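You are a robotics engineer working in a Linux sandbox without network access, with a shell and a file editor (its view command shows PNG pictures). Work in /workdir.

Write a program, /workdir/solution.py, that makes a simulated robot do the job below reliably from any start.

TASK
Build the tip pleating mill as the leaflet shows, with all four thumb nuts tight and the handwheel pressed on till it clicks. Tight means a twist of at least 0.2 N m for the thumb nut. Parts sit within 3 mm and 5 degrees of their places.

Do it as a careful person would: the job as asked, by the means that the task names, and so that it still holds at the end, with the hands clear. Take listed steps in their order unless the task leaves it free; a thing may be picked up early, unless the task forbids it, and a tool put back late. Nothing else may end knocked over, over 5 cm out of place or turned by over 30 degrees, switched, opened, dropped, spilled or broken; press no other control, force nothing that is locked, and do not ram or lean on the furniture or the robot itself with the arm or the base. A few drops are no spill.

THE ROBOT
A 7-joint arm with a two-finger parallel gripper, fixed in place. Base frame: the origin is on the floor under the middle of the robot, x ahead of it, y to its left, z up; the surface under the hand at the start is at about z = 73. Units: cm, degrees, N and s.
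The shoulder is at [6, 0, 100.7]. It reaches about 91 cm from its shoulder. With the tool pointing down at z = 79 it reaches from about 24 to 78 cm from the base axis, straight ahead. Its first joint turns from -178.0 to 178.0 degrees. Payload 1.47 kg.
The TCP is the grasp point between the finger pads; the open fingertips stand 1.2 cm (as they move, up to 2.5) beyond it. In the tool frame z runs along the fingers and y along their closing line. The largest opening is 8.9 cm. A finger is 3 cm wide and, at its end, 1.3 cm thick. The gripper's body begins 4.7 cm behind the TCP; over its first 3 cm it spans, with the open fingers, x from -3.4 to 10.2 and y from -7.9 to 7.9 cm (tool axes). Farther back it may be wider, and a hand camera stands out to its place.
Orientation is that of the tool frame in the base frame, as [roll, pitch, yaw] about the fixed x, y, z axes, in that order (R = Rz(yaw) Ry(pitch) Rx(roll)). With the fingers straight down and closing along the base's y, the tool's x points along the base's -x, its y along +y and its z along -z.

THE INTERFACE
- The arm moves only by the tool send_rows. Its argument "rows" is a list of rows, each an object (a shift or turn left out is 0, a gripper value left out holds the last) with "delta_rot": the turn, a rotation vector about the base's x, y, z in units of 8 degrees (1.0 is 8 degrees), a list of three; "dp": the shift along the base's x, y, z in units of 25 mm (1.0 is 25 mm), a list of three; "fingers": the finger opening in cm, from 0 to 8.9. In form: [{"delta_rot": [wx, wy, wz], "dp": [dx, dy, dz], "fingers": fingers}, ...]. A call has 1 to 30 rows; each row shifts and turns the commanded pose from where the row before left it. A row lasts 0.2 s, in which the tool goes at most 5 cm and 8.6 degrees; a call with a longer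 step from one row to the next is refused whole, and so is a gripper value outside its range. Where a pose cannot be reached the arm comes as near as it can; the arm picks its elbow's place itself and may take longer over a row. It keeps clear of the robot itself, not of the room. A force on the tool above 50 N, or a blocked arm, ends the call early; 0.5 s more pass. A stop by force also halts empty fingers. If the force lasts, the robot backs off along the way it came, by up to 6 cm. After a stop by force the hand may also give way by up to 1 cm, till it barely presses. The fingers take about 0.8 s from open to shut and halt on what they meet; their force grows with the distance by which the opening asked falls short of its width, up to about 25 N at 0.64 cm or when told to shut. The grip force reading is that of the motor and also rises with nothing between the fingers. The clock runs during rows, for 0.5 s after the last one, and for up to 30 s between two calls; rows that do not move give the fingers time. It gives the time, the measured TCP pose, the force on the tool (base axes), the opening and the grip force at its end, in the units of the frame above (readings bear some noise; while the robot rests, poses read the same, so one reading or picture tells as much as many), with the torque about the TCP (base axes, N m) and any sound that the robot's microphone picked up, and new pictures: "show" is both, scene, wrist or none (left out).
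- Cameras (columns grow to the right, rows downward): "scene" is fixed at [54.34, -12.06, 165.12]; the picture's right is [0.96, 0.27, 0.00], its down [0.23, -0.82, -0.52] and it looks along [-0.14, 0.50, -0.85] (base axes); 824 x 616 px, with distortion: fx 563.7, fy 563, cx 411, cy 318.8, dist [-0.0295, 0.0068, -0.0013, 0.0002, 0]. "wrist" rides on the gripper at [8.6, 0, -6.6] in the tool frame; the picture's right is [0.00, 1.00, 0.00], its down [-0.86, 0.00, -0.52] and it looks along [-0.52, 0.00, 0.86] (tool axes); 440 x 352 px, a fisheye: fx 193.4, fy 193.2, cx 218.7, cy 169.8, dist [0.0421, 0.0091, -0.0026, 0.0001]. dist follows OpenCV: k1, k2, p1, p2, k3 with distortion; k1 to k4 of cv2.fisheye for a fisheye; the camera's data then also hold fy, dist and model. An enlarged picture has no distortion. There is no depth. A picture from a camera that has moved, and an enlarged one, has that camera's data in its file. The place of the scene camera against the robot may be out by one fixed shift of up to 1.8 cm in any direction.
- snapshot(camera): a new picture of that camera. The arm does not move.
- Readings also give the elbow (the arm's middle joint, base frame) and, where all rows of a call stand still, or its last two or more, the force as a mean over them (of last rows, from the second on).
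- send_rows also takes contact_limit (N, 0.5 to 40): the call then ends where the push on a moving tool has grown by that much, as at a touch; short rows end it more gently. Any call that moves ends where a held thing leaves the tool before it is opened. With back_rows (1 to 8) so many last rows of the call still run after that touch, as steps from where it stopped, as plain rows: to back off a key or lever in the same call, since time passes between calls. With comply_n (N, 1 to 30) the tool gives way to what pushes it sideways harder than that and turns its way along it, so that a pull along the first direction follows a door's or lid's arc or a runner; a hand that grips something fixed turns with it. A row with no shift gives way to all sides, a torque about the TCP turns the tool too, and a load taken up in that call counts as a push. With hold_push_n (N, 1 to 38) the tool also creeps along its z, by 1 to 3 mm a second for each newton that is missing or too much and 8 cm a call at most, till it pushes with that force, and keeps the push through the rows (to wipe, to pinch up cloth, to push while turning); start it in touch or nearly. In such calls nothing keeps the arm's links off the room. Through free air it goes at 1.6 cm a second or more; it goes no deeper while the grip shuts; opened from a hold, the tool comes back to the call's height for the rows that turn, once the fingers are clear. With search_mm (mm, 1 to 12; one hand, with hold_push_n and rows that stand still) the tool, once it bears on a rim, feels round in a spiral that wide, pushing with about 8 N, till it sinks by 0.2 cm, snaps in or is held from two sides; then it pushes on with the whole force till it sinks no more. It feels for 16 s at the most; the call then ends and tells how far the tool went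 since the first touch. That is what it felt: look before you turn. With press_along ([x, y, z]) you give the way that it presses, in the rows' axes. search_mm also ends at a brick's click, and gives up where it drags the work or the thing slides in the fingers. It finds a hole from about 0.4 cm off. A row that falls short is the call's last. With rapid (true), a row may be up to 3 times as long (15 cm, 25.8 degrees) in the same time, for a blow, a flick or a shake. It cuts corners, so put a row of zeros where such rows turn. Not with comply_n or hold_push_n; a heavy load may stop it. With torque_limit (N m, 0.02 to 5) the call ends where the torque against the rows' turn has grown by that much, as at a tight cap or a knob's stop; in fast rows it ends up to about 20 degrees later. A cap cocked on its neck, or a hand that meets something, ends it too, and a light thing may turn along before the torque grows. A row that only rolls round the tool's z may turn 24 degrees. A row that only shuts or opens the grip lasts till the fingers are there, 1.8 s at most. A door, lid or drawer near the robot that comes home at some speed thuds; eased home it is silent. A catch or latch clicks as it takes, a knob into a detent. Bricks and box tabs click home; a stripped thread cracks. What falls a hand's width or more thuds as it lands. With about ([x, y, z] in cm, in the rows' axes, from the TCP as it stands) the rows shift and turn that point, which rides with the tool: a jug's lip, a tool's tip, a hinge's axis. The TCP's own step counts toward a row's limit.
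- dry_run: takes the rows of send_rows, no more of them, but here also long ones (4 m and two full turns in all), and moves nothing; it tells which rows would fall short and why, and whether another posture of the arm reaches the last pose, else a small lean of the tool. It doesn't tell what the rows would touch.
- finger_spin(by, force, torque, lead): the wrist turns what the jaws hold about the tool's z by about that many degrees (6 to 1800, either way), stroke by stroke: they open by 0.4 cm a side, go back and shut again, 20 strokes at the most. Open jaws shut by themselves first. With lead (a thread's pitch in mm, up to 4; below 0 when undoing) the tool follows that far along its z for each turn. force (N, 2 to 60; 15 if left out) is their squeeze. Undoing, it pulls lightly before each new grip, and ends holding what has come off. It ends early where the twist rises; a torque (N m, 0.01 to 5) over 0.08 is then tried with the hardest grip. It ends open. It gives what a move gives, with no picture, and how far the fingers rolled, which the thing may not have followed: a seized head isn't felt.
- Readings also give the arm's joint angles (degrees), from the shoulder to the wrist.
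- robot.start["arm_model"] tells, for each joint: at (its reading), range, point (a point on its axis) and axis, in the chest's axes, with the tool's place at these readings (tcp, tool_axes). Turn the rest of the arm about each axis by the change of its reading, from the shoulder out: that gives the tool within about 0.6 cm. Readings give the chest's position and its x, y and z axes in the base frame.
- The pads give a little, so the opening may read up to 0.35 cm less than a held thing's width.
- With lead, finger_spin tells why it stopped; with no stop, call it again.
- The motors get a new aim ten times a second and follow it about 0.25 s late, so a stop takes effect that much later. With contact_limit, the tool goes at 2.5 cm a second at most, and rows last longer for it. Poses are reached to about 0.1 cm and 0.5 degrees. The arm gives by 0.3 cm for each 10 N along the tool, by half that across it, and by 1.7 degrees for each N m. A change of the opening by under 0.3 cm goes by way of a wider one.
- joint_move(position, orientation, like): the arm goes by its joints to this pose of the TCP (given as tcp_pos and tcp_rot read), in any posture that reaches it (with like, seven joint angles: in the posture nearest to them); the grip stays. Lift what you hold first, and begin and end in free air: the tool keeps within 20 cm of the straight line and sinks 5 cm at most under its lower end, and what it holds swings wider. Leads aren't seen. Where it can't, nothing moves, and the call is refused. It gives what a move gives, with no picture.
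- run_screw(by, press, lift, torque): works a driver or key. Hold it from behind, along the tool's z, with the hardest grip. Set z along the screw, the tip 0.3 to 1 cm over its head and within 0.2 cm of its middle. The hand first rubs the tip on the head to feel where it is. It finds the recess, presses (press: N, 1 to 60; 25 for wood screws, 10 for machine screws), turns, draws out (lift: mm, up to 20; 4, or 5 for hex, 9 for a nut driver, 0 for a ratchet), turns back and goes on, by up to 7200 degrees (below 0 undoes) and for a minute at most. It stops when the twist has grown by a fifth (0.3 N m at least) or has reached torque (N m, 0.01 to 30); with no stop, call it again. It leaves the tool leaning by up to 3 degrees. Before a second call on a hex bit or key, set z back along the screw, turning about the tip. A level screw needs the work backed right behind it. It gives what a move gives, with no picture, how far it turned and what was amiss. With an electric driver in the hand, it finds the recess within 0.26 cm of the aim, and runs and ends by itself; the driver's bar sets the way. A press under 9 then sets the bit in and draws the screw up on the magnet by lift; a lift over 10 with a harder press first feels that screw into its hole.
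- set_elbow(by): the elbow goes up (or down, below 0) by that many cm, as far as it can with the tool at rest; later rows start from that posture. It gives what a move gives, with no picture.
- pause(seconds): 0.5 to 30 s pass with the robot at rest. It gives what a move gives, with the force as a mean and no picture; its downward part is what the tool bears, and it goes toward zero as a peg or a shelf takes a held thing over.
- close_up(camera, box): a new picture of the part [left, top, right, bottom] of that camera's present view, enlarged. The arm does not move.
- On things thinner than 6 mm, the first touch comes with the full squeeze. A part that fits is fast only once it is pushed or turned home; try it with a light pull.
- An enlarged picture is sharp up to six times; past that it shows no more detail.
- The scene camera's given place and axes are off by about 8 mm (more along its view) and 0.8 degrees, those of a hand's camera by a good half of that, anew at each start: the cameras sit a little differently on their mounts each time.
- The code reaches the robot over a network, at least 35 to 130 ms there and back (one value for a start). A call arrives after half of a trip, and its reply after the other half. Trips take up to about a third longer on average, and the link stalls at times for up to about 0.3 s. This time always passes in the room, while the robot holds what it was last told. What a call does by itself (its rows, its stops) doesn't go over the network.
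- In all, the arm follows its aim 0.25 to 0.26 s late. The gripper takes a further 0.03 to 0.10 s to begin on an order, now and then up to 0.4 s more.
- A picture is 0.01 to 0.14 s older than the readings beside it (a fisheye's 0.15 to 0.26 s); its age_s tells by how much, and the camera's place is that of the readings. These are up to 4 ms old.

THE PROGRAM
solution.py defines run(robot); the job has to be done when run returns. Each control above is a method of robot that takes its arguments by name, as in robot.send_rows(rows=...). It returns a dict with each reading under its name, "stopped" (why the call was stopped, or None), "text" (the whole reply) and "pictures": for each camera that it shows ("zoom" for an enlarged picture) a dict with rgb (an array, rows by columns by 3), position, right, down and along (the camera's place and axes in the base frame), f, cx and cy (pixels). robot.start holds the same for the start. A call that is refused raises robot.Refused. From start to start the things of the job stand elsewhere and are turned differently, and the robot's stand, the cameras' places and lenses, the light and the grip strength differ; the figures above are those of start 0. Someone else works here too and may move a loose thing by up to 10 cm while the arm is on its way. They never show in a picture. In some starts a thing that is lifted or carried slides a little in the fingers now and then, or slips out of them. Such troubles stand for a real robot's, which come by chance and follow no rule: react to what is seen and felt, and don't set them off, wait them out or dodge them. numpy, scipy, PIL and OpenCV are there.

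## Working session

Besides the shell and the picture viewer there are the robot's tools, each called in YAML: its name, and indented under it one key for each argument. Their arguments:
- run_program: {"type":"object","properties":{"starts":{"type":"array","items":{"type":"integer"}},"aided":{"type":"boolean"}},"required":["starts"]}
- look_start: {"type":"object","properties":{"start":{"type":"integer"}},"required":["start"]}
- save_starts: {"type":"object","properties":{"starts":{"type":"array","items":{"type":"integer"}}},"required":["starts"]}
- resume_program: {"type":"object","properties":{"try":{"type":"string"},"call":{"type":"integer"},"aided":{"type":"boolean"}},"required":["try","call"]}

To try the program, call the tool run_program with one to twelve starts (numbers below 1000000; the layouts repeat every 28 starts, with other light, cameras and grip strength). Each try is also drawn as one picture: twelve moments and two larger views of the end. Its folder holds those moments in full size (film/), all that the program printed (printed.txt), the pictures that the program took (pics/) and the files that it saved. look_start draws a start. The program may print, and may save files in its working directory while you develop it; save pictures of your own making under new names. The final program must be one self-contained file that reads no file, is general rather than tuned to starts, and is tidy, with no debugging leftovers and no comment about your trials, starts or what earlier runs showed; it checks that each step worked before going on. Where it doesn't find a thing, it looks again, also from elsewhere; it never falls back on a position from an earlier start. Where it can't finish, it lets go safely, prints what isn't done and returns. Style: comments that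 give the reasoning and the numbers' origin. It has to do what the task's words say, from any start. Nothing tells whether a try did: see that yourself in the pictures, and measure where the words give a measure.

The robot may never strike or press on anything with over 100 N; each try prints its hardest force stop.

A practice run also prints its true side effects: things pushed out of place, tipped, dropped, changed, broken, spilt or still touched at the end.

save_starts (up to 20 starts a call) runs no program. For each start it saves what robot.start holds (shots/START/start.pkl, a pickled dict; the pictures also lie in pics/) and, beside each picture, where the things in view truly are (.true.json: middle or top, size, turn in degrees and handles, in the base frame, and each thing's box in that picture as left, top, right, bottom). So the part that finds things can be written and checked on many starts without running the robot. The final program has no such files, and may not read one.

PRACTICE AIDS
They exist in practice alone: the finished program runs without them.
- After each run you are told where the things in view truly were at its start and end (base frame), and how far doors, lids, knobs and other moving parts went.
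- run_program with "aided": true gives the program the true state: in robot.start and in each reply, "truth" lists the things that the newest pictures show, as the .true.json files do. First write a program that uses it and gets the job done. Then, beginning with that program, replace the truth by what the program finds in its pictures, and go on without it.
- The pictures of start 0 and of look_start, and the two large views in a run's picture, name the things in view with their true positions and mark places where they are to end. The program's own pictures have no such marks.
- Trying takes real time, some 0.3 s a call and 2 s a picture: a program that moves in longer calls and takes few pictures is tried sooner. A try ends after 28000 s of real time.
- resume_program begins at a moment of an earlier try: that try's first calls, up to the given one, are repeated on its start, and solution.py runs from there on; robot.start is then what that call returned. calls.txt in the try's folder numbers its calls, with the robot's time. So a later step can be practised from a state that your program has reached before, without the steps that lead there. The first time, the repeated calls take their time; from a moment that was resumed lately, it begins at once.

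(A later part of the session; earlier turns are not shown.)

```bash
cd /workdir && cat src/30_views.py src/40_arm.py
```

```text
# ----------------------------------------------------------------------------
# Pictures, and fitting shapes to their edges
# ----------------------------------------------------------------------------
class View:
    """One picture with its camera.  `mount` is the camera's error, as a pose in its own axes."""

    def __init__(self, picture, mount=np.eye(4), hand=None):
        self.rgb = np.ascontiguousarray(picture["rgb"])
        self.height, self.width = self.rgb.shape[:2]
        axes = np.column_stack([picture["right"], picture["down"], picture["along"]])
        self.given = pose(picture["position"], Rotation.from_matrix(axes).as_matrix())
        self.f = np.array([picture["f"], picture.get("fy", picture["f"])])
        self.c = np.array([picture["cx"], picture["cy"]])
        self.dist, self.model = picture.get("dist"), picture.get("model")
        self.hand = hand        # (shape, pose) of the gripper, which hides things
        self.smooth = None
        self.set_mount(mount)

    def set_mount(self, mount):
        self.T = self.given @ mount
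        self.eye = self.T[:3, 3]

    def to_pixels(self, q):
        """Pixels of points given in the camera's axes; far outside where they can't be seen."""
        if self.model == "fisheye":
            r = np.maximum(np.hypot(q[..., 0], q[..., 1]), 1e-9)
            a = np.arctan2(r, q[..., 2])
            bent = a * np.polyval([*self.dist[::-1], 1], a * a)
            m, seen = q[..., :2] * (bent / r)[..., None], a < 1.05    # the lens' circle ends at 60 degrees
        else:
            m = q[..., :2] / np.maximum(q[..., 2:], 1e-3)
            r2 = (m * m).sum(-1)
            seen = (q[..., 2] > 0.5) & (r2 < 6)
            if self.model == "radial":
                k1, k2, p1, p2, k3 = self.dist
                x, y = m[..., 0], m[..., 1]
                seen &= r2 < 1.5
                m = m * (1 + r2 * (k1 + r2 * (k2 + r2 * k3)))[..., None] + np.stack(
                    [2 * p1 * x * y + p2 * (r2 + 2 * x * x), p1 * (r2 + 2 * y * y) + 2 * p2 * x * y], -1)
        return np.where(seen[..., None], m * self.f + self.c, -1e4)

    def project(self, points):
        return self.to_pixels((np.asarray(points, float) - self.eye) @ self.T[:3, :3])

    def inside(self, px, border=0):
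        return ((px[..., 0] >= border) & (px[..., 0] <= self.width - 1 - border)
                & (px[..., 1] >= border) & (px[..., 1] <= self.height - 1 - border))

    def hidden(self, points, screens=()):
        """Which points lie behind the gripper or one of the (shape, pose) screens."""
        out = np.zeros(len(points), bool)
        for shape, T in [*screens, *([self.hand] if self.hand else [])]:
            back = inverse(T)
            out |= shape.hides(apply(back, self.eye), apply(back, points), 0.03)
        return out

    def colours(self, px):
        if self.smooth is None:
            self.smooth = cv2.GaussianBlur(self.rgb.astype(np.float32), (0, 0), 0.7)
        px = px.astype(np.float32)
        return cv2.remap(self.smooth, px[..., 0], px[..., 1], cv2.INTER_LINEAR, borderMode=cv2.BORDER_REPLICATE)


class Edges:
    """The edges of a posed shape in one view, and the colour steps found across them."""
    KEPT = 5        # steps kept for each point

    def __init__(self, view, shape, T, reach, screens=(), step=0.3):
        self.view = view
        local, tangent = shape.edges(apply(inverse(T), view.eye), step)
        p = apply(T, local)
        px = view.project(p)
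        keep = view.inside(px, 4) & ~view.hidden(p, screens)
        self.p, self.px, self.tangent = p[keep], px[keep], tangent[keep] @ T[:3, :3].T
        self.count = len(self.p)
        if not self.count:
            return
        along = view.project(self.p + 0.01 * self.tangent) - self.px
        self.scale = view.f[0] / np.linalg.norm(self.p - view.eye, axis=1)          # pixels per cm
        # An edge that is seen end on crowds its points together; they count for less.
        self.share = np.minimum(np.linalg.norm(along, axis=1) / (0.01 * self.scale), 1)
        along = unit(along)
        self.normal = along[:, ::-1] * [1, -1]
        n = int(np.clip(reach * self.scale.mean(), 4, 50))
        across = np.arange(-n - 1, n + 2)
        grid = self.px[:, None] + across[None, :, None] * self.normal[:, None]
        profile = np.mean([view.colours(grid + s * along[:, None]) for s in (-1.5, 0, 1.5)], axis=0)
        # A step counts by its size against the brightness, so that dark faces count too.
        slope = np.linalg.norm(profile[:, 2:] - profile[:, :-2], axis=2)
        slope /= np.sqrt(profile[:, 1:-1].mean(axis=(1, 2))[:, None] + 20)
        a, b, c = slope[:, :-2], slope[:, 1:-1], slope[:, 2:]
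        peak = (b >= a) & (b > c) & (b > 0.3)
        offset = across[2:-2] + np.where(peak, (a - c) / np.minimum(2 * (a - 2 * b + c), -1e-6), 0)
        strength = np.where(peak, b / (b + 1.5), 0)
        best = np.argsort(-strength * np.exp(-(offset / n) ** 2), axis=1)[:, :self.KEPT]
        self.offset, self.strength = np.take_along_axis(offset, best, 1), np.take_along_axis(strength, best, 1)

    def rates(self, moves):
        """How fast each point crosses its edge (pixels) with each of the small moves."""
        return np.column_stack([((self.view.project(self.p + 1e-3 * apply(m, self.p)) - self.px)
                                 * self.normal).sum(1) * 1e3 for m in moves])

    def support(self, spread=0.05):
        """0 to 1: how well the edges lie on steps of the picture."""
        sigma = np.maximum(spread * self.scale, 1.0)
        near = (self.strength * np.exp(-0.5 * (self.offset / sigma[:, None]) ** 2)).max(1)
        return float(np.average(near, weights=self.share))


class Outline:
    """A thing's edges just as one picture shows them.  In later fits it stands in for the
    shape, whose small faults (chamfers, roundings) then don't read as a move.

    The edges are sought round the pose `fitted`, and kept in the axes of the pose T.
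    """

    def __init__(self, view, shape, fitted, T):
        self.size, e = shape.size, Edges(view, shape, fitted, 0.3, step=0.15)
        self.p = self.tangent = np.zeros((0, 3))
        if e.count:
            pull = e.strength * np.exp(-0.5 * (e.offset / (0.12 * e.scale[:, None])) ** 2)
            offset, keep = e.offset[np.arange(e.count), pull.argmax(1)], (pull.max(1) > 0.25) & (e.share > 0.3)
            across = unit(np.cross(e.tangent, e.p - view.eye))
            rate = ((view.project(e.p + 0.01 * across) - e.px) * e.normal).sum(1) / 0.01
            self.p = apply(inverse(T), (e.p + across * (offset / rate)[:, None])[keep])
            self.tangent = e.tangent[keep] @ T[:3, :3]

    def edges(self, eye, step):
        return self.p, self.tangent


def settle_edges(edges, rates, wide, narrow, stiffness, at=0.0):
    """The amounts of some small moves that bring edges onto their steps.

    Each point is drawn to the steps near it, and `near` shrinks from wide to
    narrow (cm).  stiffness holds each amount toward -at.
    """
    J = np.vstack(rates)
    offset, strength, scale, share = (np.concatenate([getattr(e, k) for e in edges])
                                      for k in ("offset", "strength", "scale", "share"))
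    x = np.zeros(J.shape[1])
    for spread in np.geomspace(wide, narrow, 14):
        sigma = np.maximum(spread * scale, 0.9)
        gap = offset - (J @ x)[:, None]
        w = strength * np.exp(-0.5 * (gap / sigma[:, None]) ** 2)
        total = w.sum(1)
        pull, weight = (w * gap).sum(1) / (total + 1e-9), share * total / (total + 0.3) / sigma ** 2
        x += np.linalg.solve(J.T @ (J * weight[:, None]) + np.diag(stiffness),
                             J.T @ (weight * pull) - stiffness * (x + at))
    return x


def slide(direction):
    """The small move of one cm along a direction."""
    return pose(direction, np.zeros((3, 3)))


def swing(axis, about):
    """The small move of one radian about an axis through a point."""
    W = np.cross(np.eye(3), axis)
    return pose(-W @ about, W)


def moved(T, moves, amounts):
    m = sum(a * m for a, m in zip(amounts, moves))
    R = cv2.Rodrigues(np.array([m[2, 1], m[0, 2], m[1, 0]]))[0]
    return pose(T[:3, 3] + apply(m, T[:3, 3]), R @ T[:3, :3])


# ----------------------------------------------------------------------------
# The arm
# ----------------------------------------------------------------------------
def pointing_down(azimuth):
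    """The tool's axes with the fingers down and the camera toward that bearing."""
    x = heading(azimuth)
    return np.column_stack([x, np.cross(-EZ, x), -EZ])


class Arm:
    """Sends poses as rows, keeps track of the commanded pose, and takes pictures."""
    ROW_CM, ROW_DEGREES = 2.5, 8.0      # the rows' units

    def __init__(self, robot):
        self.robot = robot
        self.mount = np.eye(4)          # the hand camera's mounting error, once it is known
        self.note(robot.start)
        self.aim = self.tool.copy()
        model = robot.start["arm_model"]
        shoulder, _, _, elbow, _, wrist, flange = np.array(model["point"])
        self.shoulder = shoulder + robot.start["chest position"]
        self.upper_arm, self.forearm = np.linalg.norm(elbow - shoulder), np.linalg.norm(wrist - elbow)
        self.forearm_offset = angle_between(wrist - elbow, np.array(model["axis"][4]))
        z = np.array(model["axis"][6])
        self.hand_length = (np.array(model["tcp"]) - wrist) @ z
        self.wrist_offset = np.linalg.norm(np.cross(flange - wrist, z))

    def note(self, reply):
        self.reply = reply
        self.tool = pose(reply["tcp_pos"], Rotation.from_euler("xyz", reply["tcp_rot"], degrees=True).as_matrix())
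        self.opening = reply["opening"]
        self.force = np.array(reply.get("mean force", reply["contact_force"]))

    def wrist(self, T):
        """Where the forearm ends at a pose of the tool (or at many)."""
        z = T[..., :3, 2]
        flange = T[..., :3, 3] - self.hand_length * z
        back = self.shoulder - flange
        return flange + self.wrist_offset * unit(back - (back * z).sum(-1, keepdims=True) * z)

    def slack(self, T):
        """By how much the arm could stretch further at a pose; below 0 it is out of reach."""
        return self.upper_arm + self.forearm - np.linalg.norm(self.wrist(T) - self.shoulder, axis=-1)

    def bend(self, T):
        """How far the tool points down from the forearm's axis at a pose; through 0 the wrist would flip."""
        d, z = self.wrist(T) - self.shoulder, T[..., :3, 2]
        far = np.linalg.norm(d, axis=-1)
        cosine = (self.forearm ** 2 + far ** 2 - self.upper_arm ** 2) / (2 * self.forearm * far)
        forearm = np.arcsin(d[..., 2] / far) - np.arccos(np.clip(cosine, -1, 1))
        return np.degrees(forearm - np.arctan2(z[..., 2], (z * unit(d * [1, 1, 0])).sum(-1))) - self.forearm_offset

    def spin(self, T):
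        """The angle of the last joint at a pose: 0 with the camera on the side away from the robot."""
        x, y, outward = T[..., :3, 0], T[..., :3, 1], (self.wrist(T) - self.shoulder) * [1, 1, 0]
        return np.degrees(np.arctan2((outward * y).sum(-1), (outward * x).sum(-1)))

    def unfold(self, T):
        """A pose as bearing, radius and height from the shoulder, lean (2), and spin of the last joint."""
        d = T[:3, 3] - self.shoulder
        R = turn(EZ, -bearing(d)) @ T[:3, :3]
        lean = unit(np.cross(-EZ, R[:, 2])) * angle_between(-EZ, R[:, 2])
        upright = Rotation.from_rotvec(-lean, degrees=True).as_matrix() @ R
        return np.array([bearing(d), np.hypot(d[0], d[1]), d[2], lean[0], lean[1], bearing(upright[:, 0])])

    def fold(self, q):
        R = turn(EZ, q[0]) @ Rotation.from_rotvec([q[3], q[4], 0], degrees=True).as_matrix() @ pointing_down(q[5])
        return pose(self.shoulder + q[1] * heading(q[0]) + q[2] * EZ, R)

    def drawn_in(self, T, spare=0.7):
        """The pose, brought toward the shoulder as far as it takes to reach it."""
        inward = -unit((T[:3, 3] - self.shoulder) * [1, 1, 0])
        for _ in range(4):
            T = shifted(T, inward * max(0.0, spare - self.slack(T)))
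        return T

    def line(self, a, b, step=3.5):
        """Poses on the way from a to b that keep 33 cm from the robot's axis and never turn the
        last joint through its stop."""
        qa, qb = self.unfold(a), self.unfold(b)
        last_joint = -self.reply["joint angles"][6]
        qa[5] = last_joint + wrap(qa[5] - last_joint)
        d = qb - qa
        angle = abs(wrap(d[0]) + d[5]) + np.hypot(d[3], d[4]) + np.radians(abs(wrap(d[0]))) * np.hypot(qa[3], qa[4])
        n = int(np.ceil(max(np.linalg.norm(b[:3, 3] - a[:3, 3]) / step, angle / 7.0, 1)))
        poses = []
        for t in np.linspace(0, 1, n + 1):
            p, q = (1 - t) * a[:3, 3] + t * b[:3, 3] - self.shoulder, qa + t * d
            q[:2] = bearing(p), max(np.hypot(p[0], p[1]), min(33, qa[1], qb[1]))
            poses.append(self.fold(q))
        return poses

    @staticmethod
    def straight(a, b, step=3.5, degrees=7.5):
        w = turn_vector(b[:3, :3] @ a[:3, :3].T)
        n = int(np.ceil(max(np.linalg.norm(b[:3, 3] - a[:3, 3]) / step, np.linalg.norm(w) / degrees, 1)))
        return [pose(a[:3, 3] + t * (b[:3, 3] - a[:3, 3]),
                     Rotation.from_rotvec(t * w, degrees=True).as_matrix() @ a[:3, :3])
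                for t in np.arange(1, n + 1) / n]

    def rows(self, poses):
        rows, last = [], self.aim
        for T in poses:
            w = turn_vector(T[:3, :3] @ last[:3, :3].T)
            rows.append({"dp": ((T[:3, 3] - last[:3, 3]) / self.ROW_CM).tolist(),
                         "delta_rot": (w / self.ROW_DEGREES).tolist()})
            last = T
        return rows

    def follow(self, poses, fingers=None, rest=0, **options):
        """Go through the poses.  Returns why the arm stopped on the way, or None."""
        # A row may go 5 cm and 8.6 degrees at most.
        between = [T for a, b in zip(poses, poses[1:]) for T in self.straight(a, b, 4.8, 8.4)]
        poses = poses[:1] + between + poses[-1:] * rest
        while poses:
            poses = self.straight(self.aim, poses[0], 4.8, 8.4) + poses[1:]
            part, poses = poses[:30], poses[30:]
            rows = self.rows(part)
            if fingers is not None:
                rows[0]["fingers"] = float(fingers)
            self.note(self.robot.send_rows(rows=rows, **options))
            self.track(part[-1], 0.15 if np.abs([row["dp"] for row in rows[-4:]]).max() > 0.25 else 0.4)
            if self.reply["stopped"]:
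                return self.reply["stopped"]
        return None

    def track(self, wanted, trust):
        """Update the commanded pose, which drifts by some 0.04 cm a call.  The arm ends a slow move 0.05 cm
        from it and a fast one up to 0.3 cm, so a reading is trusted in part; after a stop it is all there is."""
        off, w = self.tool[:3, 3] - wanted[:3, 3], turn_vector(self.tool[:3, :3] @ wanted[:3, :3].T)
        near = not self.reply["stopped"] and np.linalg.norm(off) < 0.7
        self.aim = pose(wanted[:3, 3] + (trust if near else 1) * off,
                        Rotation.from_rotvec(w * (0.2 if near and np.linalg.norm(w) < 0.8 else 1),
                                             degrees=True).as_matrix() @ wanted[:3, :3])

    def is_at(self, T, within=0.35):
        return np.linalg.norm(self.tool[:3, 3] - T[:3, 3]) < within and angle_apart(self.tool, T) < 2

    def heard(self, sound):
        return any(line.startswith("heard") and sound in line for line in self.reply["text"].splitlines())

    def move(self, T, step=3.5, **options):
        return self.follow(self.straight(self.aim, T, step), **options)

    def grip(self, opening):
        self.note(self.robot.send_rows(rows=[{"fingers": float(opening)}]))
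        return self.opening

    def feel_for_hole(self, way, force):
        """Bear along a way and feel round for 0.4 cm till the held thing sinks in."""
        self.note(self.robot.send_rows(rows=[{}] * 5, hold_push_n=force, search_mm=4, press_along=way.tolist()))
        # The arm has given way to the force that is left: 0.03 cm a newton along the tool, half of it across.
        R = self.tool[:3, :3]
        self.aim = shifted(self.tool, -R @ ([0.015, 0.015, 0.03] * (self.force @ R)))

    def spin_fingers(self, **arguments):
        self.note(self.robot.finger_spin(**arguments))
        self.aim = self.tool.copy()

    def raise_elbow(self):
        """The elbow wanders sideways as the hand turns; the reckoning of reach and room takes it to be on top."""
        outward = unit((self.wrist(self.tool) - self.shoulder) * [1, 1, 0])
        if abs(np.cross(outward, self.reply["elbow"] - self.shoulder)[2]) > 10:
            self.note(self.robot.set_elbow(by=20))
            self.wait()     # the tool sways meanwhile, and a picture is up to 0.26 s older than its readings

    def is_twisted(self):
        """Has the wrist come out flipped, which costs it much of its reach, or has a joint met its end?"""
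        return self.reply["joint angles"][5] < 0 < self.bend(self.tool) - 20 or "at its end" in self.reply["text"]

    def untwist(self):
        """Go by the joints into the plain posture: elbow on top, and the hand 35 cm or more over the bench.
        Where no way is found to one such pose, there may be one to another."""
        azimuth = self.unfold(self.tool)[0]
        for (radius, height, lean), spin in itertools.product(((42, 8, 0), (50, 15, -20), (52, 22, -50)), (0, 90, -90)):
            T = self.fold([azimuth, radius, height, 0, lean, spin])
            orientation = Rotation.from_matrix(T[:3, :3]).as_euler("xyz", degrees=True)
            with contextlib.suppress(self.robot.Refused):
                self.note(self.robot.joint_move(position=T[:3, 3].tolist(), orientation=orientation.tolist(),
                                                like=[azimuth, -10, 0, 110, 0, 80, -spin]))
                self.aim = self.tool.copy()
                return

    def wait(self, seconds=0.6):
        self.note(self.robot.pause(seconds=seconds))

    def view(self, picture):
        tool = View(picture).given @ inverse(CAMERA)
        view = View(picture, self.mount, (hand_screen(self.opening), tool))
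        view.tool = tool
        return view

    def look(self):
        """The hand camera's whole picture."""
        return self.view(self.robot.snapshot(camera="wrist")["pictures"]["wrist"])

    def look_at(self, points, margin=5):
        """An enlarged picture of the hand camera round some points; None if they are out of view."""
        lens = View(self.robot.start["pictures"]["wrist"])
        px = lens.to_pixels(apply(inverse(self.tool @ CAMERA @ self.mount), points))
        px = px[lens.inside(px, 2)]
        if len(px) < 0.5 * len(points):
            return None
        mid, half = (px.min(0) + px.max(0)) / 2, np.maximum((px.max(0) - px.min(0)) / 2 + margin, 30)
        box = np.concatenate([np.maximum(mid - half, 0), np.minimum(mid + half, [lens.width, lens.height])])
        return self.view(self.robot.close_up(camera="wrist", box=box.tolist())["pictures"]["zoom"])
```

```bash
cd /workdir && cat src/50_finding.py src/55_bench.py
```

```text
# ----------------------------------------------------------------------------
# Finding things by colour and outline
# ----------------------------------------------------------------------------
class Chart:
    """A square grid on the bench."""

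    def __init__(self, centre, half, cell):
        self.cell, self.n = cell, int(2 * half / cell)
        self.corner = np.array(centre, float) - [half, half, 0]
        self.points = self.point(np.dstack(np.meshgrid(np.arange(self.n), np.arange(self.n))))

    def point(self, index):
        index = np.asarray(index, float)
        return self.corner + self.cell * np.concatenate([index, np.zeros_like(index[..., :1])], -1)

    def index(self, points):
        return (points[..., :2] - self.corner[:2]) / self.cell

    def read(self, layer, points):
        i = np.clip(np.rint(self.index(points)).astype(int), 0, self.n - 1)
        return layer[i[..., 1], i[..., 0]]

    def disc(self, radius):
        return cv2.getStructuringElement(cv2.MORPH_ELLIPSE, (2 * int(round(radius / self.cell)) + 1,) * 2)


def blurred(layer, sigma):
    """A wide Gaussian blur, done at a coarser scale for speed."""
    k = max(1, int(sigma / 3))
    small = cv2.resize(layer.astype(np.float32), None, fx=1 / k, fy=1 / k, interpolation=cv2.INTER_AREA)
    return cv2.resize(cv2.GaussianBlur(small, (0, 0), sigma / k), layer.shape[1::-1])


class TopView:
    """A picture laid flat on the chart, its colours taken against those of the bench's wood.

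    A tint is (log R/G, log G/B, log G).  Less the wood's tint nearby, it hardly
    changes with the light or the camera's colour cast.  `on_bench` marks cells that are
    known to lie on the bench; it keeps the cream leaflet from being taken for the wood.
    """

    def __init__(self, view, chart, on_bench=True):
        self.view, self.chart = view, chart
        px, sight = view.project(chart.points), view.eye - chart.points
        behind_hand = view.hidden(chart.points[::4, ::4].reshape(-1, 3)).reshape(px[::4, ::4].shape[:2])
        behind_hand = cv2.resize(cv2.dilate(behind_hand.astype(np.uint8), np.ones((3, 3))), px.shape[1::-1])
        self.seen = view.inside(px, 2) & (behind_hand == 0) & (unit(sight)[..., 2] > 0.3)
        rgb = view.colours(px)
        log, (red_clipped, green_clipped) = np.log(rgb + 6), np.moveaxis(rgb[..., :2] > 248, -1, 0)
        tint = np.dstack([log[..., 0] - log[..., 1], log[..., 1] - log[..., 2], log[..., 1]])
        usual = self.usual_wood(tint, red_clipped, (on_bench + 0.01) / np.linalg.norm(sight, axis=-1) ** 3)
        # In strong light the wood's red is clipped, then its green.  They are put back as the wood would have them.
        green_lost = green_clipped * np.maximum(usual[1] - tint[..., 1], 0)
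        tint += green_lost[..., None] * np.float32([-1, 1, 1])
        red_lost = red_clipped * np.maximum(usual[0] - tint[..., 0], 0)
        tint[..., 0] += red_lost
        self.washed_out = rgb[..., 2] > 242
        self.tint = tint - self.local_wood(tint, usual)
        # What then comes out brighter than the wood nearby is paler instead, as the white blocks are.
        self.tint[..., 1] -= np.where(self.washed_out, green_lost, np.clip(self.tint[..., 2], 0, green_lost))
        self.tint[..., 0] -= np.clip(-0.6 * self.tint[..., 1], 0, red_lost)
        sunlit = self.seen & red_clipped & (self.tint[..., 0] < 0.05) & (np.abs(self.tint[..., 1]) < 0.11)
        self.wood = np.maximum(self.like(WOOD_TINT), sunlit)

    def usual_wood(self, tint, clipped, weight):
        """The wood has the commonest bright warm tint.  Where that is clipped, the wood's shadows give the hue."""
        def commonest(cells):
            counts, a, b = np.histogram2d(*tint[cells][:, :2].T, bins=40, range=[(-0.1, 0.5), (0.1, 0.7)],
                                          weights=weight[cells])
            i, j = np.unravel_index(cv2.GaussianBlur(counts, (0, 0), 1.5).argmax(), counts.shape)
            return cells & (np.abs(tint[..., :2] - [a[i], b[j]]).max(-1) < 0.05)

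        usual = np.float32([0.17, 0.27, 5.1])
        warm = self.seen & (tint[..., 0] > -0.02) & (tint[..., 1] > 0.12) & (tint[..., 2] > 4.4)
        wood = commonest(warm)
        if wood.any():
            usual[2] = np.median(tint[wood, 2])
            if clipped[wood].mean() > 0.3:
                wood = commonest(warm & ~clipped & (tint[..., 2] > usual[2] - 0.35) & (tint[..., 1] > 0.17))
        if wood.any():
            usual[:2] = np.median(tint[wood, :2], axis=0)
        return usual

    def local_wood(self, tint, usual):
        """The wood's tint, followed across light and shade."""
        local = usual
        for sigma in (10, 5):
            wood = self.seen & ~self.washed_out & (np.abs(tint - local) < [0.06, 0.07, 0.4]).all(-1)
            total = blurred(tint * wood[..., None], sigma / self.chart.cell) + 0.02 * local
            local = total / (blurred(wood, sigma / self.chart.cell)[..., None] + 0.02)
        return local

    def like(self, ranges):
        """0 to 1: how well each cell's tint lies in the ranges."""
        lo, hi = np.array(ranges, np.float32).T
        inside = np.minimum(self.tint - lo, hi - self.tint) / np.float32([0.06, 0.08, 0.25])
        return np.clip(inside.min(-1) + 0.5, 0, 1) * self.seen

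    def outline(self, shape, T, first=(0, 0), size=None):
        """The cells that a posed shape covers in this view."""
        mask, eye = np.zeros((size or self.chart.n,) * 2, np.uint8), self.view.eye
        for corners in shape.hulls:
            d = apply(T, corners) - eye
            far = (eye[2] - self.chart.corner[2]) / np.maximum(-d[:, 2:], 1.0)
            cells = self.chart.index(eye + d * far) - first
            cv2.fillConvexPoly(mask, cv2.convexHull(np.rint(cells * 16).astype(np.int32)), 1, shift=4)
        return mask

    def cover(self, things):
        mask = np.zeros_like(self.seen)
        for shape, T in things:
            mask |= self.outline(shape, T) > 0
        return mask


class Search:
    """Looks for one kind of thing in a top view, leaving out the cells that known things cover."""

    def __init__(self, top, kind, covered=False, ground=False):
        self.top, self.kind, self.chart = top, kind, top.chart
        self.open = (top.seen & ~np.asarray(covered)).astype(np.float32)
        self.like = top.like(kind.tint) * self.open * (1 - top.wood)
        self.ground = np.maximum(top.wood, top.washed_out | ground) * self.open
        self.rim = self.chart.disc(0.5 + 0.1 * kind.shape.size)

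    def spots(self, where, most):
        """Places in `where` (a mask) that are rich in the thing's colour and poor in it further out."""
        sigma = 0.4 * self.kind.shape.size / self.chart.cell
        rich = (blurred(self.like, sigma) - blurred(self.like, 2 * sigma)) * where
        rich *= np.minimum(3 * blurred(self.ground, 2 * sigma) / (blurred(self.open, 2 * sigma) + 0.01), 1)
        out = []
        while len(out) < most and rich.max() > 0.03:
            i, j = np.unravel_index(rich.argmax(), rich.shape)
            out.append(self.chart.point((j, i)))
            cv2.circle(rich, (int(j), int(i)), int(2 * sigma), 0, -1)
        return out

    def match(self, poses, reach):
        """Each of the poses, shifted by up to `reach` to where it matches best: (score, pose).

        The score is 1 where the outline is filled with the thing's colour and has bare ground round it.
        """
        shape, chart, eye = self.kind.shape, self.chart, self.top.view.eye
        sight = apply(poses[0], shape.mid) - eye
        middle = chart.index(eye + sight * (chart.corner[2] - eye[2]) / sight[2])
        half = int((shape.size * min(np.linalg.norm(sight) / -sight[2], 1.6) * 1.15 + 1.2) / chart.cell)
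        play, first = int(np.ceil(reach / chart.cell)), np.rint(middle).astype(int) - half
        size = (fft.next_fast_len(2 * (half + play) + 1, real=True),) * 2
        cut = np.float32([[1, 0, play - first[0]], [0, 1, play - first[1]]])
        like, opened, ground = fft.rfft2([cv2.warpAffine(m, cut, size, flags=cv2.INTER_NEAREST)
                                          for m in (self.like, self.open, self.ground)])
        bodies = np.array([self.top.outline(shape, T, first, 2 * half + 1) for T in poses])
        rims = np.array([cv2.dilate(body, self.rim) - body for body in bodies])
        bodies, rims = (np.conj(fft.rfft2(np.float32(m / (m.sum((1, 2), keepdims=True) + 1)), size))
                        for m in (bodies, rims))
        filled, in_view, spilt, rim_in_view, bare = (
            fft.irfft2(layer * masks, size)[:, :2 * play + 1, :2 * play + 1]
            for layer, masks in ((like, bodies), (opened, bodies), (like, rims), (opened, rims), (ground, rims)))
        score = filled / np.maximum(in_view, 0.5) - spilt / np.maximum(rim_in_view, 0.3)
        score *= np.minimum((bare + 0.03) / (0.4 * rim_in_view + 0.03), 1) * (0.8 + 0.2 * in_view)
        nearer = sight[2] / (chart.corner[2] - eye[2])      # a raised thing shifts less than its image
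        out = []
        for T, scores in zip(poses, score):
            i, j = np.unravel_index(scores.argmax(), scores.shape)
            out.append((float(scores[i, j]), shifted(T, np.array([j - play, i - play, 0]) * chart.cell * nearer)))
        return out

    def match_at(self, spot, rest, level):
        """The good matches near a spot, the best first: in a resting posture at that level, at any yaw."""
        shape, eye = self.kind.shape, self.top.view.eye
        height = level + apply(rest, shape.mid)[2]
        middle = eye + (spot - eye) * (height - eye[2]) / (spot[2] - eye[2])
        # Turning about the vertical brings it back to the same look this many times.
        repeats = sum((rest @ S @ inverse(rest))[2, 2] > 0.99 for S in self.kind.alike)
        poses = [pose(middle, turn(EZ, yaw) @ rest[:3, :3]) @ pose(-shape.mid) for yaw in range(0, 360 // repeats, 10)]
        matches = self.match(poses, 0.6 * shape.size)
        score = np.array([m[0] for m in matches])
        peak = (score >= np.roll(score, 1)) & (score >= np.roll(score, -1)) & (score > score.max() - 0.15)
        return [matches[i] for i in np.argsort(-score) if peak[i]][:4]


def flat_moves(T):
    return [slide(EX), slide(EY), swing(EZ, T[:3, 3])]


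def free_height_moves(T):
    return flat_moves(T) + [slide(EZ)]


def six_moves(T):
    return [slide(T[:3, i]) for i in range(3)] + [swing(T[:3, i], T[:3, 3]) for i in range(3)]


def fit(views, shape, T, wide, moves=flat_moves, screens=()):
    """Fit a shape to the edges in some views, from up to `wide` cm off.  Returns its pose and support."""
    at = 0.0
    for spread in (wide, wide / 3, 0.04):
        edges = [Edges(v, shape, T, 3 * spread, screens, max(0.15, shape.size / 40)) for v in views if v]
        edges = [e for e in edges if e.count >= 8]
        if not edges:
            return T, 0.0
        ways = moves(T)
        x = settle_edges(edges, [e.rates(ways) for e in edges], spread, spread / 2, np.ones(len(ways)), at)
        T, at = moved(T, ways, x), at + x
    return T, float(np.average([e.support() for e in edges], weights=[e.count for e in edges]))


def long_end_hint(view, T, screens):
    """Above 0 if the steel roller's long end is where the pose T has it: there the shaft looks the same
    before and beyond the place where the short end stops.  Its edges are too faint to tell, beside its glints."""
    steps, across = [], unit(np.cross(T[:3, 0], T[:3, 3] - view.eye))
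    for side in SIDES:
        along = side * np.array([[5.5, 5.8, 6.1, 6.4], [7.7, 8.1, 8.5, 8.9]])
        p = T[:3, 3] + along.reshape(-1, 1, 1) * T[:3, 0] + np.linspace(-0.35, 0.35, 9)[:, None] * across
        px, skin = view.project(p), (p + 0.6 * unit(view.eye - p)).reshape(-1, 3)
        seen = view.inside(px, 2) & ~view.hidden(skin, [*screens, (STEEL.shape, T)]).reshape(8, 9)
        seen, colours = seen.all(1).reshape(2, 4), np.log(view.colours(px) + 20).reshape(2, 4, -1)
        if not seen.any(1).all():
            return 0.0
        steps.append(np.abs(colours[0, seen[0]].mean(0) - colours[1, seen[1]].mean(0)).mean() + 0.02)
    return np.log(steps[0] / steps[1])


def edge_length(views, shape, T, screens=()):
    """How much edge the views show of a posed shape, in points 0.3 cm apart."""
    return sum(e.share.sum() for e in (Edges(v, shape, T, 0.1, screens) for v in views if v) if e.count)


def best_fit(views, shape, poses, wide, moves=flat_moves, screens=()):
    """Of the fits from several poses, the one that accounts for the most edge; the first if they are even."""
    def evidence(T, support):
        hint = sum(long_end_hint(v, T, screens) for v in views if v) if shape is STEEL.shape else 0
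        return (support - 0.25) * edge_length(views, shape, T, screens) + 5 * hint

    fits = [fit(views, shape, T, wide, moves, screens) for T in poses]
    return fits[np.argmax([evidence(*f) * (1.03 if f is fits[0] else 1) for f in fits])]


# ----------------------------------------------------------------------------
# What is known of the bench
# ----------------------------------------------------------------------------
def find_base(view, shoulder):
    """The base's pose in one picture, or None."""
    chart = Chart((*shoulder[:2], BENCH_HEIGHT), 100, 0.5)
    search = Search(TopView(view, chart), BASE)
    radius = np.linalg.norm((chart.points - shoulder)[..., :2], axis=-1)
    spots = search.spots((radius > 28) & (radius < 85), 4)
    matches = [search.match_at(spot, BASE.rests[0], BENCH_HEIGHT)[0] for spot in spots]
    for score, T in sorted(matches, key=lambda m: -m[0]):
        if score > 0.5:
            # The outline is nearly the same both ways round; the edges of posts and fence are not.
            T, support = max((fit([view], BASE.shape, T @ flat_pose(0, 0, 0, yaw), 1.0) for yaw in (0, 180)),
                             key=lambda f: f[1])
            if support > 0.3:
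                return T
    return None


class Part:
    """One part.  T is its pose (None while it isn't known), good to `doubt` cm."""

    def __init__(self, kind):
        self.kind, self.shape = kind, kind.shape
        self.T, self.doubt = None, np.inf
        self.last_seen = None       # where to look first
        self.set_aside = 0          # how often it was put down to be gripped anew
        self.fell = False           # it may then lie any way up
        self.views = []             # the views from several sides that its pose rests on, if it fell
        self.shunned = []           # the tool's poses at which taking it has failed
        self.held = self.placed = False

    @property
    def loose(self):
        return self.T is not None and not self.held and not self.placed

    @property
    def middle(self):
        return apply(self.T, self.shape.mid)

    def lose(self):
        if self.T is not None:
            self.last_seen = self.middle
        self.T, self.doubt, self.views, self.held, self.placed = None, np.inf, [], False, False

    def lies_at(self, goal):
        return (self.T is not None and self.shape.outside(goal, self.T) < 0.3
                and angle_apart(self.T, goal @ self.kind.alike).min() < 20)


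class Bench:
    def __init__(self, base, shoulder):
        self.base, self.board, self.board_doubt = base, None, np.inf
        self.height = base[2, 3]
        self.parts = [Part(kind) for kind, _ in STEPS]
        self.chart = Chart(base[:3, 3], 64, 0.25)
        self.radius = np.linalg.norm((self.chart.points - shoulder)[..., :2], axis=-1)
        x, y, _ = np.moveaxis(apply(inverse(base), self.chart.points), -1, 0)
        # The kit's stretch of the bench; other kits with like parts lie 65 cm and more to either side.
        self.zone = (np.abs(x) < 57) & (y > -25) & (self.radius < 92)
        self.behind = y > 0
        self.strip = self.zone & (np.abs(y) < 11)       # the bench is at least as deep as the base
        self.wood = np.zeros_like(self.zone)            # cells that were seen bare
        self.hidden = np.zeros_like(self.zone)          # cells that were seen covered by a known thing
        self.surface = self.room_behind = self.room_on_wood = None

    def things(self, but=None):
        """(shape, pose) of all known things that stand on the bench or the base."""
        fixed = [(BASE.shape, self.base)] + ([] if self.board is None else [(BOARD.shape, self.board)])
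        return fixed + [(p.shape, p.T) for p in self.parts if p.T is not None and not p.held and p is not but]

    def level(self, point):
        """The height of the surface at a point: the base's plate, the board or the bench."""
        for plate, T in ((BASE.shape.solids[0], self.base), (BOARD.shape.solids[0], self.board)):
            if T is not None and (np.abs(apply(inverse(T), point) - plate.mid) < plate.half)[:2].all():
                return self.height + 2 * plate.half[2]
        return self.height

    def survey(self, view, fixed_camera=False):
        """Take in a wide picture: check the known parts, look for the missing ones, note bare bench.

        The fixed camera's place is less sure and the arm may stand in its view, so it only adds.
        """
        top = TopView(view, self.chart, self.strip | self.wood)

        def doubt(point):
            return 1.0 if fixed_camera else 0.05 + (np.linalg.norm(point - view.eye) / 70) ** 2

        self.find_board(top, doubt)
        covers = {p: top.outline(p.shape, p.T) > 0 for p in self.parts if p.T is not None and not p.held}
        base = top.outline(BASE.shape, self.base) > 0
        board = np.zeros_like(base) if self.board is None else top.outline(BOARD.shape, self.board) > 0
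        self.note_wood(top, base | board, fixed_camera)
        uprights = top.cover([(UPRIGHTS, self.base)])

        def search_for(part):
            # A part on the base's plate shows against it, unless it has the plate's own grey.
            on_plate = part.fell and part.kind not in (NUT, STEEL)
            covered = np.any([uprights if on_plate else base] + [c for p, c in covers.items() if p is not part], axis=0)
            return Search(top, part.kind, covered, board | base)

        for part in self.parts:
            if part.loose and not part.views and not fixed_camera and doubt(part.middle) < 0.5:
                self.check(part, search_for(part), covers.pop(part), doubt(part.middle))
                if part.T is not None:
                    covers[part] = top.outline(part.shape, part.T) > 0
        # Parts of a telling colour go first, so that they can't be taken for others.
        for kind in (WHEEL, GUIDE, TRAY, BLUE, STEEL, BRASS, WHITE, BROWN, NUT):
            missing = [p for p in self.parts if p.kind is kind and p.T is None]
            if missing:
                for part, T in zip(missing, self.find(missing, search_for(max(missing, key=lambda p: p.fell)))):
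                    part.T = T
                    part.doubt = doubt(part.middle)
                    covers[part] = top.outline(part.shape, part.T) > 0
        self.note_room(top, np.any([base, board, *covers.values()], axis=0))

    def find_board(self, top, doubt):
        if self.board is None:
            search = Search(top, BOARD, top.outline(BASE.shape, self.base) > 0)
            lying_on_it = [top.like(kind.tint) * search.open for kind in (STEEL, BRASS, WHEEL)]
            search.like = np.max([search.like, *lying_on_it], axis=0)
            matches = [search.match_at(spot, BOARD.rests[0], self.height)[0] for spot in search.spots(self.zone, 4)]
            starts = [T for score, T in sorted(matches, key=lambda m: -m[0]) if score > 0.6]
        else:
            starts = [self.board] if doubt(self.board[:3, 3]) < self.board_doubt else []
        for T in starts:
            if top.view.inside(top.view.project(apply(T, BOARD.shape.corners))).mean() > 0.7:
                T, support = fit([top.view], BOARD.shape, T, 0.7, screens=[(BASE.shape, self.base)])
                if support > 0.35:
                    self.board, self.board_doubt = T, doubt(T[:3, 3])
                    return

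    def check(self, part, search, cover, doubt):
        """Is the part still where it was?  Sharpen its pose if this picture tells more."""
        if not cover.any() or search.open[cover].mean() < 0.7:
            return
        play = min(part.doubt, 1.0)
        poses = [moved(part.T, [swing(EZ, part.middle)], [np.radians(a * play)]) for a in (0, -8, 8)]
        score, T = max(search.match(poses, 0.3 + 1.5 * play + doubt), key=lambda m: m[0])
        if score < 0.25:
            # Glare can wash its colour out; its edges are there all the same.
            T, support = fit([search.top.view], part.shape, part.T, 0.3 + 0.4 * play, screens=self.things(part))
            if support < 0.4:
                part.lose()
                return
        shifted_by = np.linalg.norm(T[:3, 3] - part.T[:3, 3])
        if doubt < part.doubt or shifted_by > 0.3 + doubt:
            T, support = fit([search.top.view], part.shape, T, 0.4, screens=self.things(part))
            if support > 0.25:
                part.T, part.doubt = T, doubt

    def find(self, missing, search):
        """The poses of the sightings of some like parts, the best first."""
        kind, sightings, found = search.kind, [], []
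        for spot in search.spots(self.zone & self.surface, len(missing) + 3):
            for rest in kind.rests[:None if any(p.fell for p in missing) else 1]:
                matches = search.match_at(spot, rest, self.height)
                level = self.level(apply(matches[0][1], kind.shape.mid))
                for score, T in matches if level == self.height else search.match_at(spot, rest, level):
                    if score > 0.35:
                        T, support = fit([search.top.view], kind.shape, T, 0.4, screens=self.things())
                        if score + 2 * support > 1.42 and self.chart.read(self.surface, apply(T, kind.shape.mid)):
                            sightings.append((score + 2 * support, T))
        for _, T in sorted(sightings, key=lambda s: -s[0]):
            if all(kind.shape.distance(apply(inverse(U) @ T, kind.shape.mid)) > 0.7 for U in found):
                found.append(T)
        return found

    def note_wood(self, top, fixtures, fixed_camera):
        """The bench's surface is where wood was seen, with the gaps closed that the kit leaves in it."""
        near = fixed_camera | (np.linalg.norm(self.chart.points - top.view.eye, axis=-1) < 65)
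        self.wood |= cv2.erode(((top.wood > 0.5) & near).astype(np.uint8), self.chart.disc(0.5)) > 0
        self.hidden |= fixtures & top.seen
        # The dark of the front edge looks like a nut, so the surface ends a little short of it.
        self.surface = self.signed_distance(self.signed_distance(self.wood | self.hidden) > 6) > 7 - 2 * self.behind

    def note_room(self, top, known):
        """Whatever behind the base was never seen bare may be the leaflet or a carton: the hand keeps off it."""
        self.hidden |= known & top.seen
        unknown = cv2.morphologyEx((~self.wood & ~self.hidden).astype(np.uint8), cv2.MORPH_OPEN, self.chart.disc(2.5))
        self.room_on_wood = self.signed_distance(unknown > 0)
        self.room_behind = self.signed_distance((unknown > 0) & self.behind)

    def signed_distance(self, mask):
        out, inside = (cv2.distanceTransform(m.astype(np.uint8), cv2.DIST_L2, 3) for m in (~mask, mask))
        return (out - inside) * self.chart.cell

    def relief(self, but=None):
        """A chart of how high the known things stand above the bench."""
        heights = np.zeros(self.zone.shape, np.float32)
        solids = [apply(T, corners) for shape, T in self.things(but) for corners in shape.hulls]
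        for corners in sorted(solids, key=lambda c: c[:, 2].max()):
            cells = np.rint(self.chart.index(corners)).astype(np.int32)
            cv2.fillConvexPoly(heights, cv2.convexHull(cells), float(corners[:, 2].max() - self.height))
        return heights

    def skyline(self, margin):
        """The relief widened by a margin, and the unknown things: cartons of 15 cm, a leaning leaflet of 27 cm."""
        unknown = np.where(self.room_behind < 1, np.clip(15 - 2 * self.room_behind, 15, 27), 0)
        return np.maximum(cv2.dilate(self.relief(), self.chart.disc(margin)), unknown)

    def free_spots(self, part, most=3):
        """Bare places near a part where the hand can stand upright over it."""
        room = np.minimum(self.signed_distance(self.relief(part) > 0), self.room_on_wood) - part.shape.size
        cost = (np.linalg.norm(self.chart.points - part.middle, axis=-1) / 10 + np.maximum(7 - room, 0)
                + np.maximum(np.abs(self.radius - 54) - 8, 0) / 2 + np.maximum(12 - self.room_behind, 0) / 2)
        cost[(room < 1.5) | ~self.zone | ~self.wood | (self.radius > 68)] = np.inf
        spots = []
        while len(spots) < most and np.isfinite(cost.min()):
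            i, j = np.unravel_index(cost.argmin(), cost.shape)
            spots.append(self.chart.point((j, i)))
            cost[np.linalg.norm(self.chart.points - spots[-1], axis=-1) < 8] = np.inf
        return spots
```

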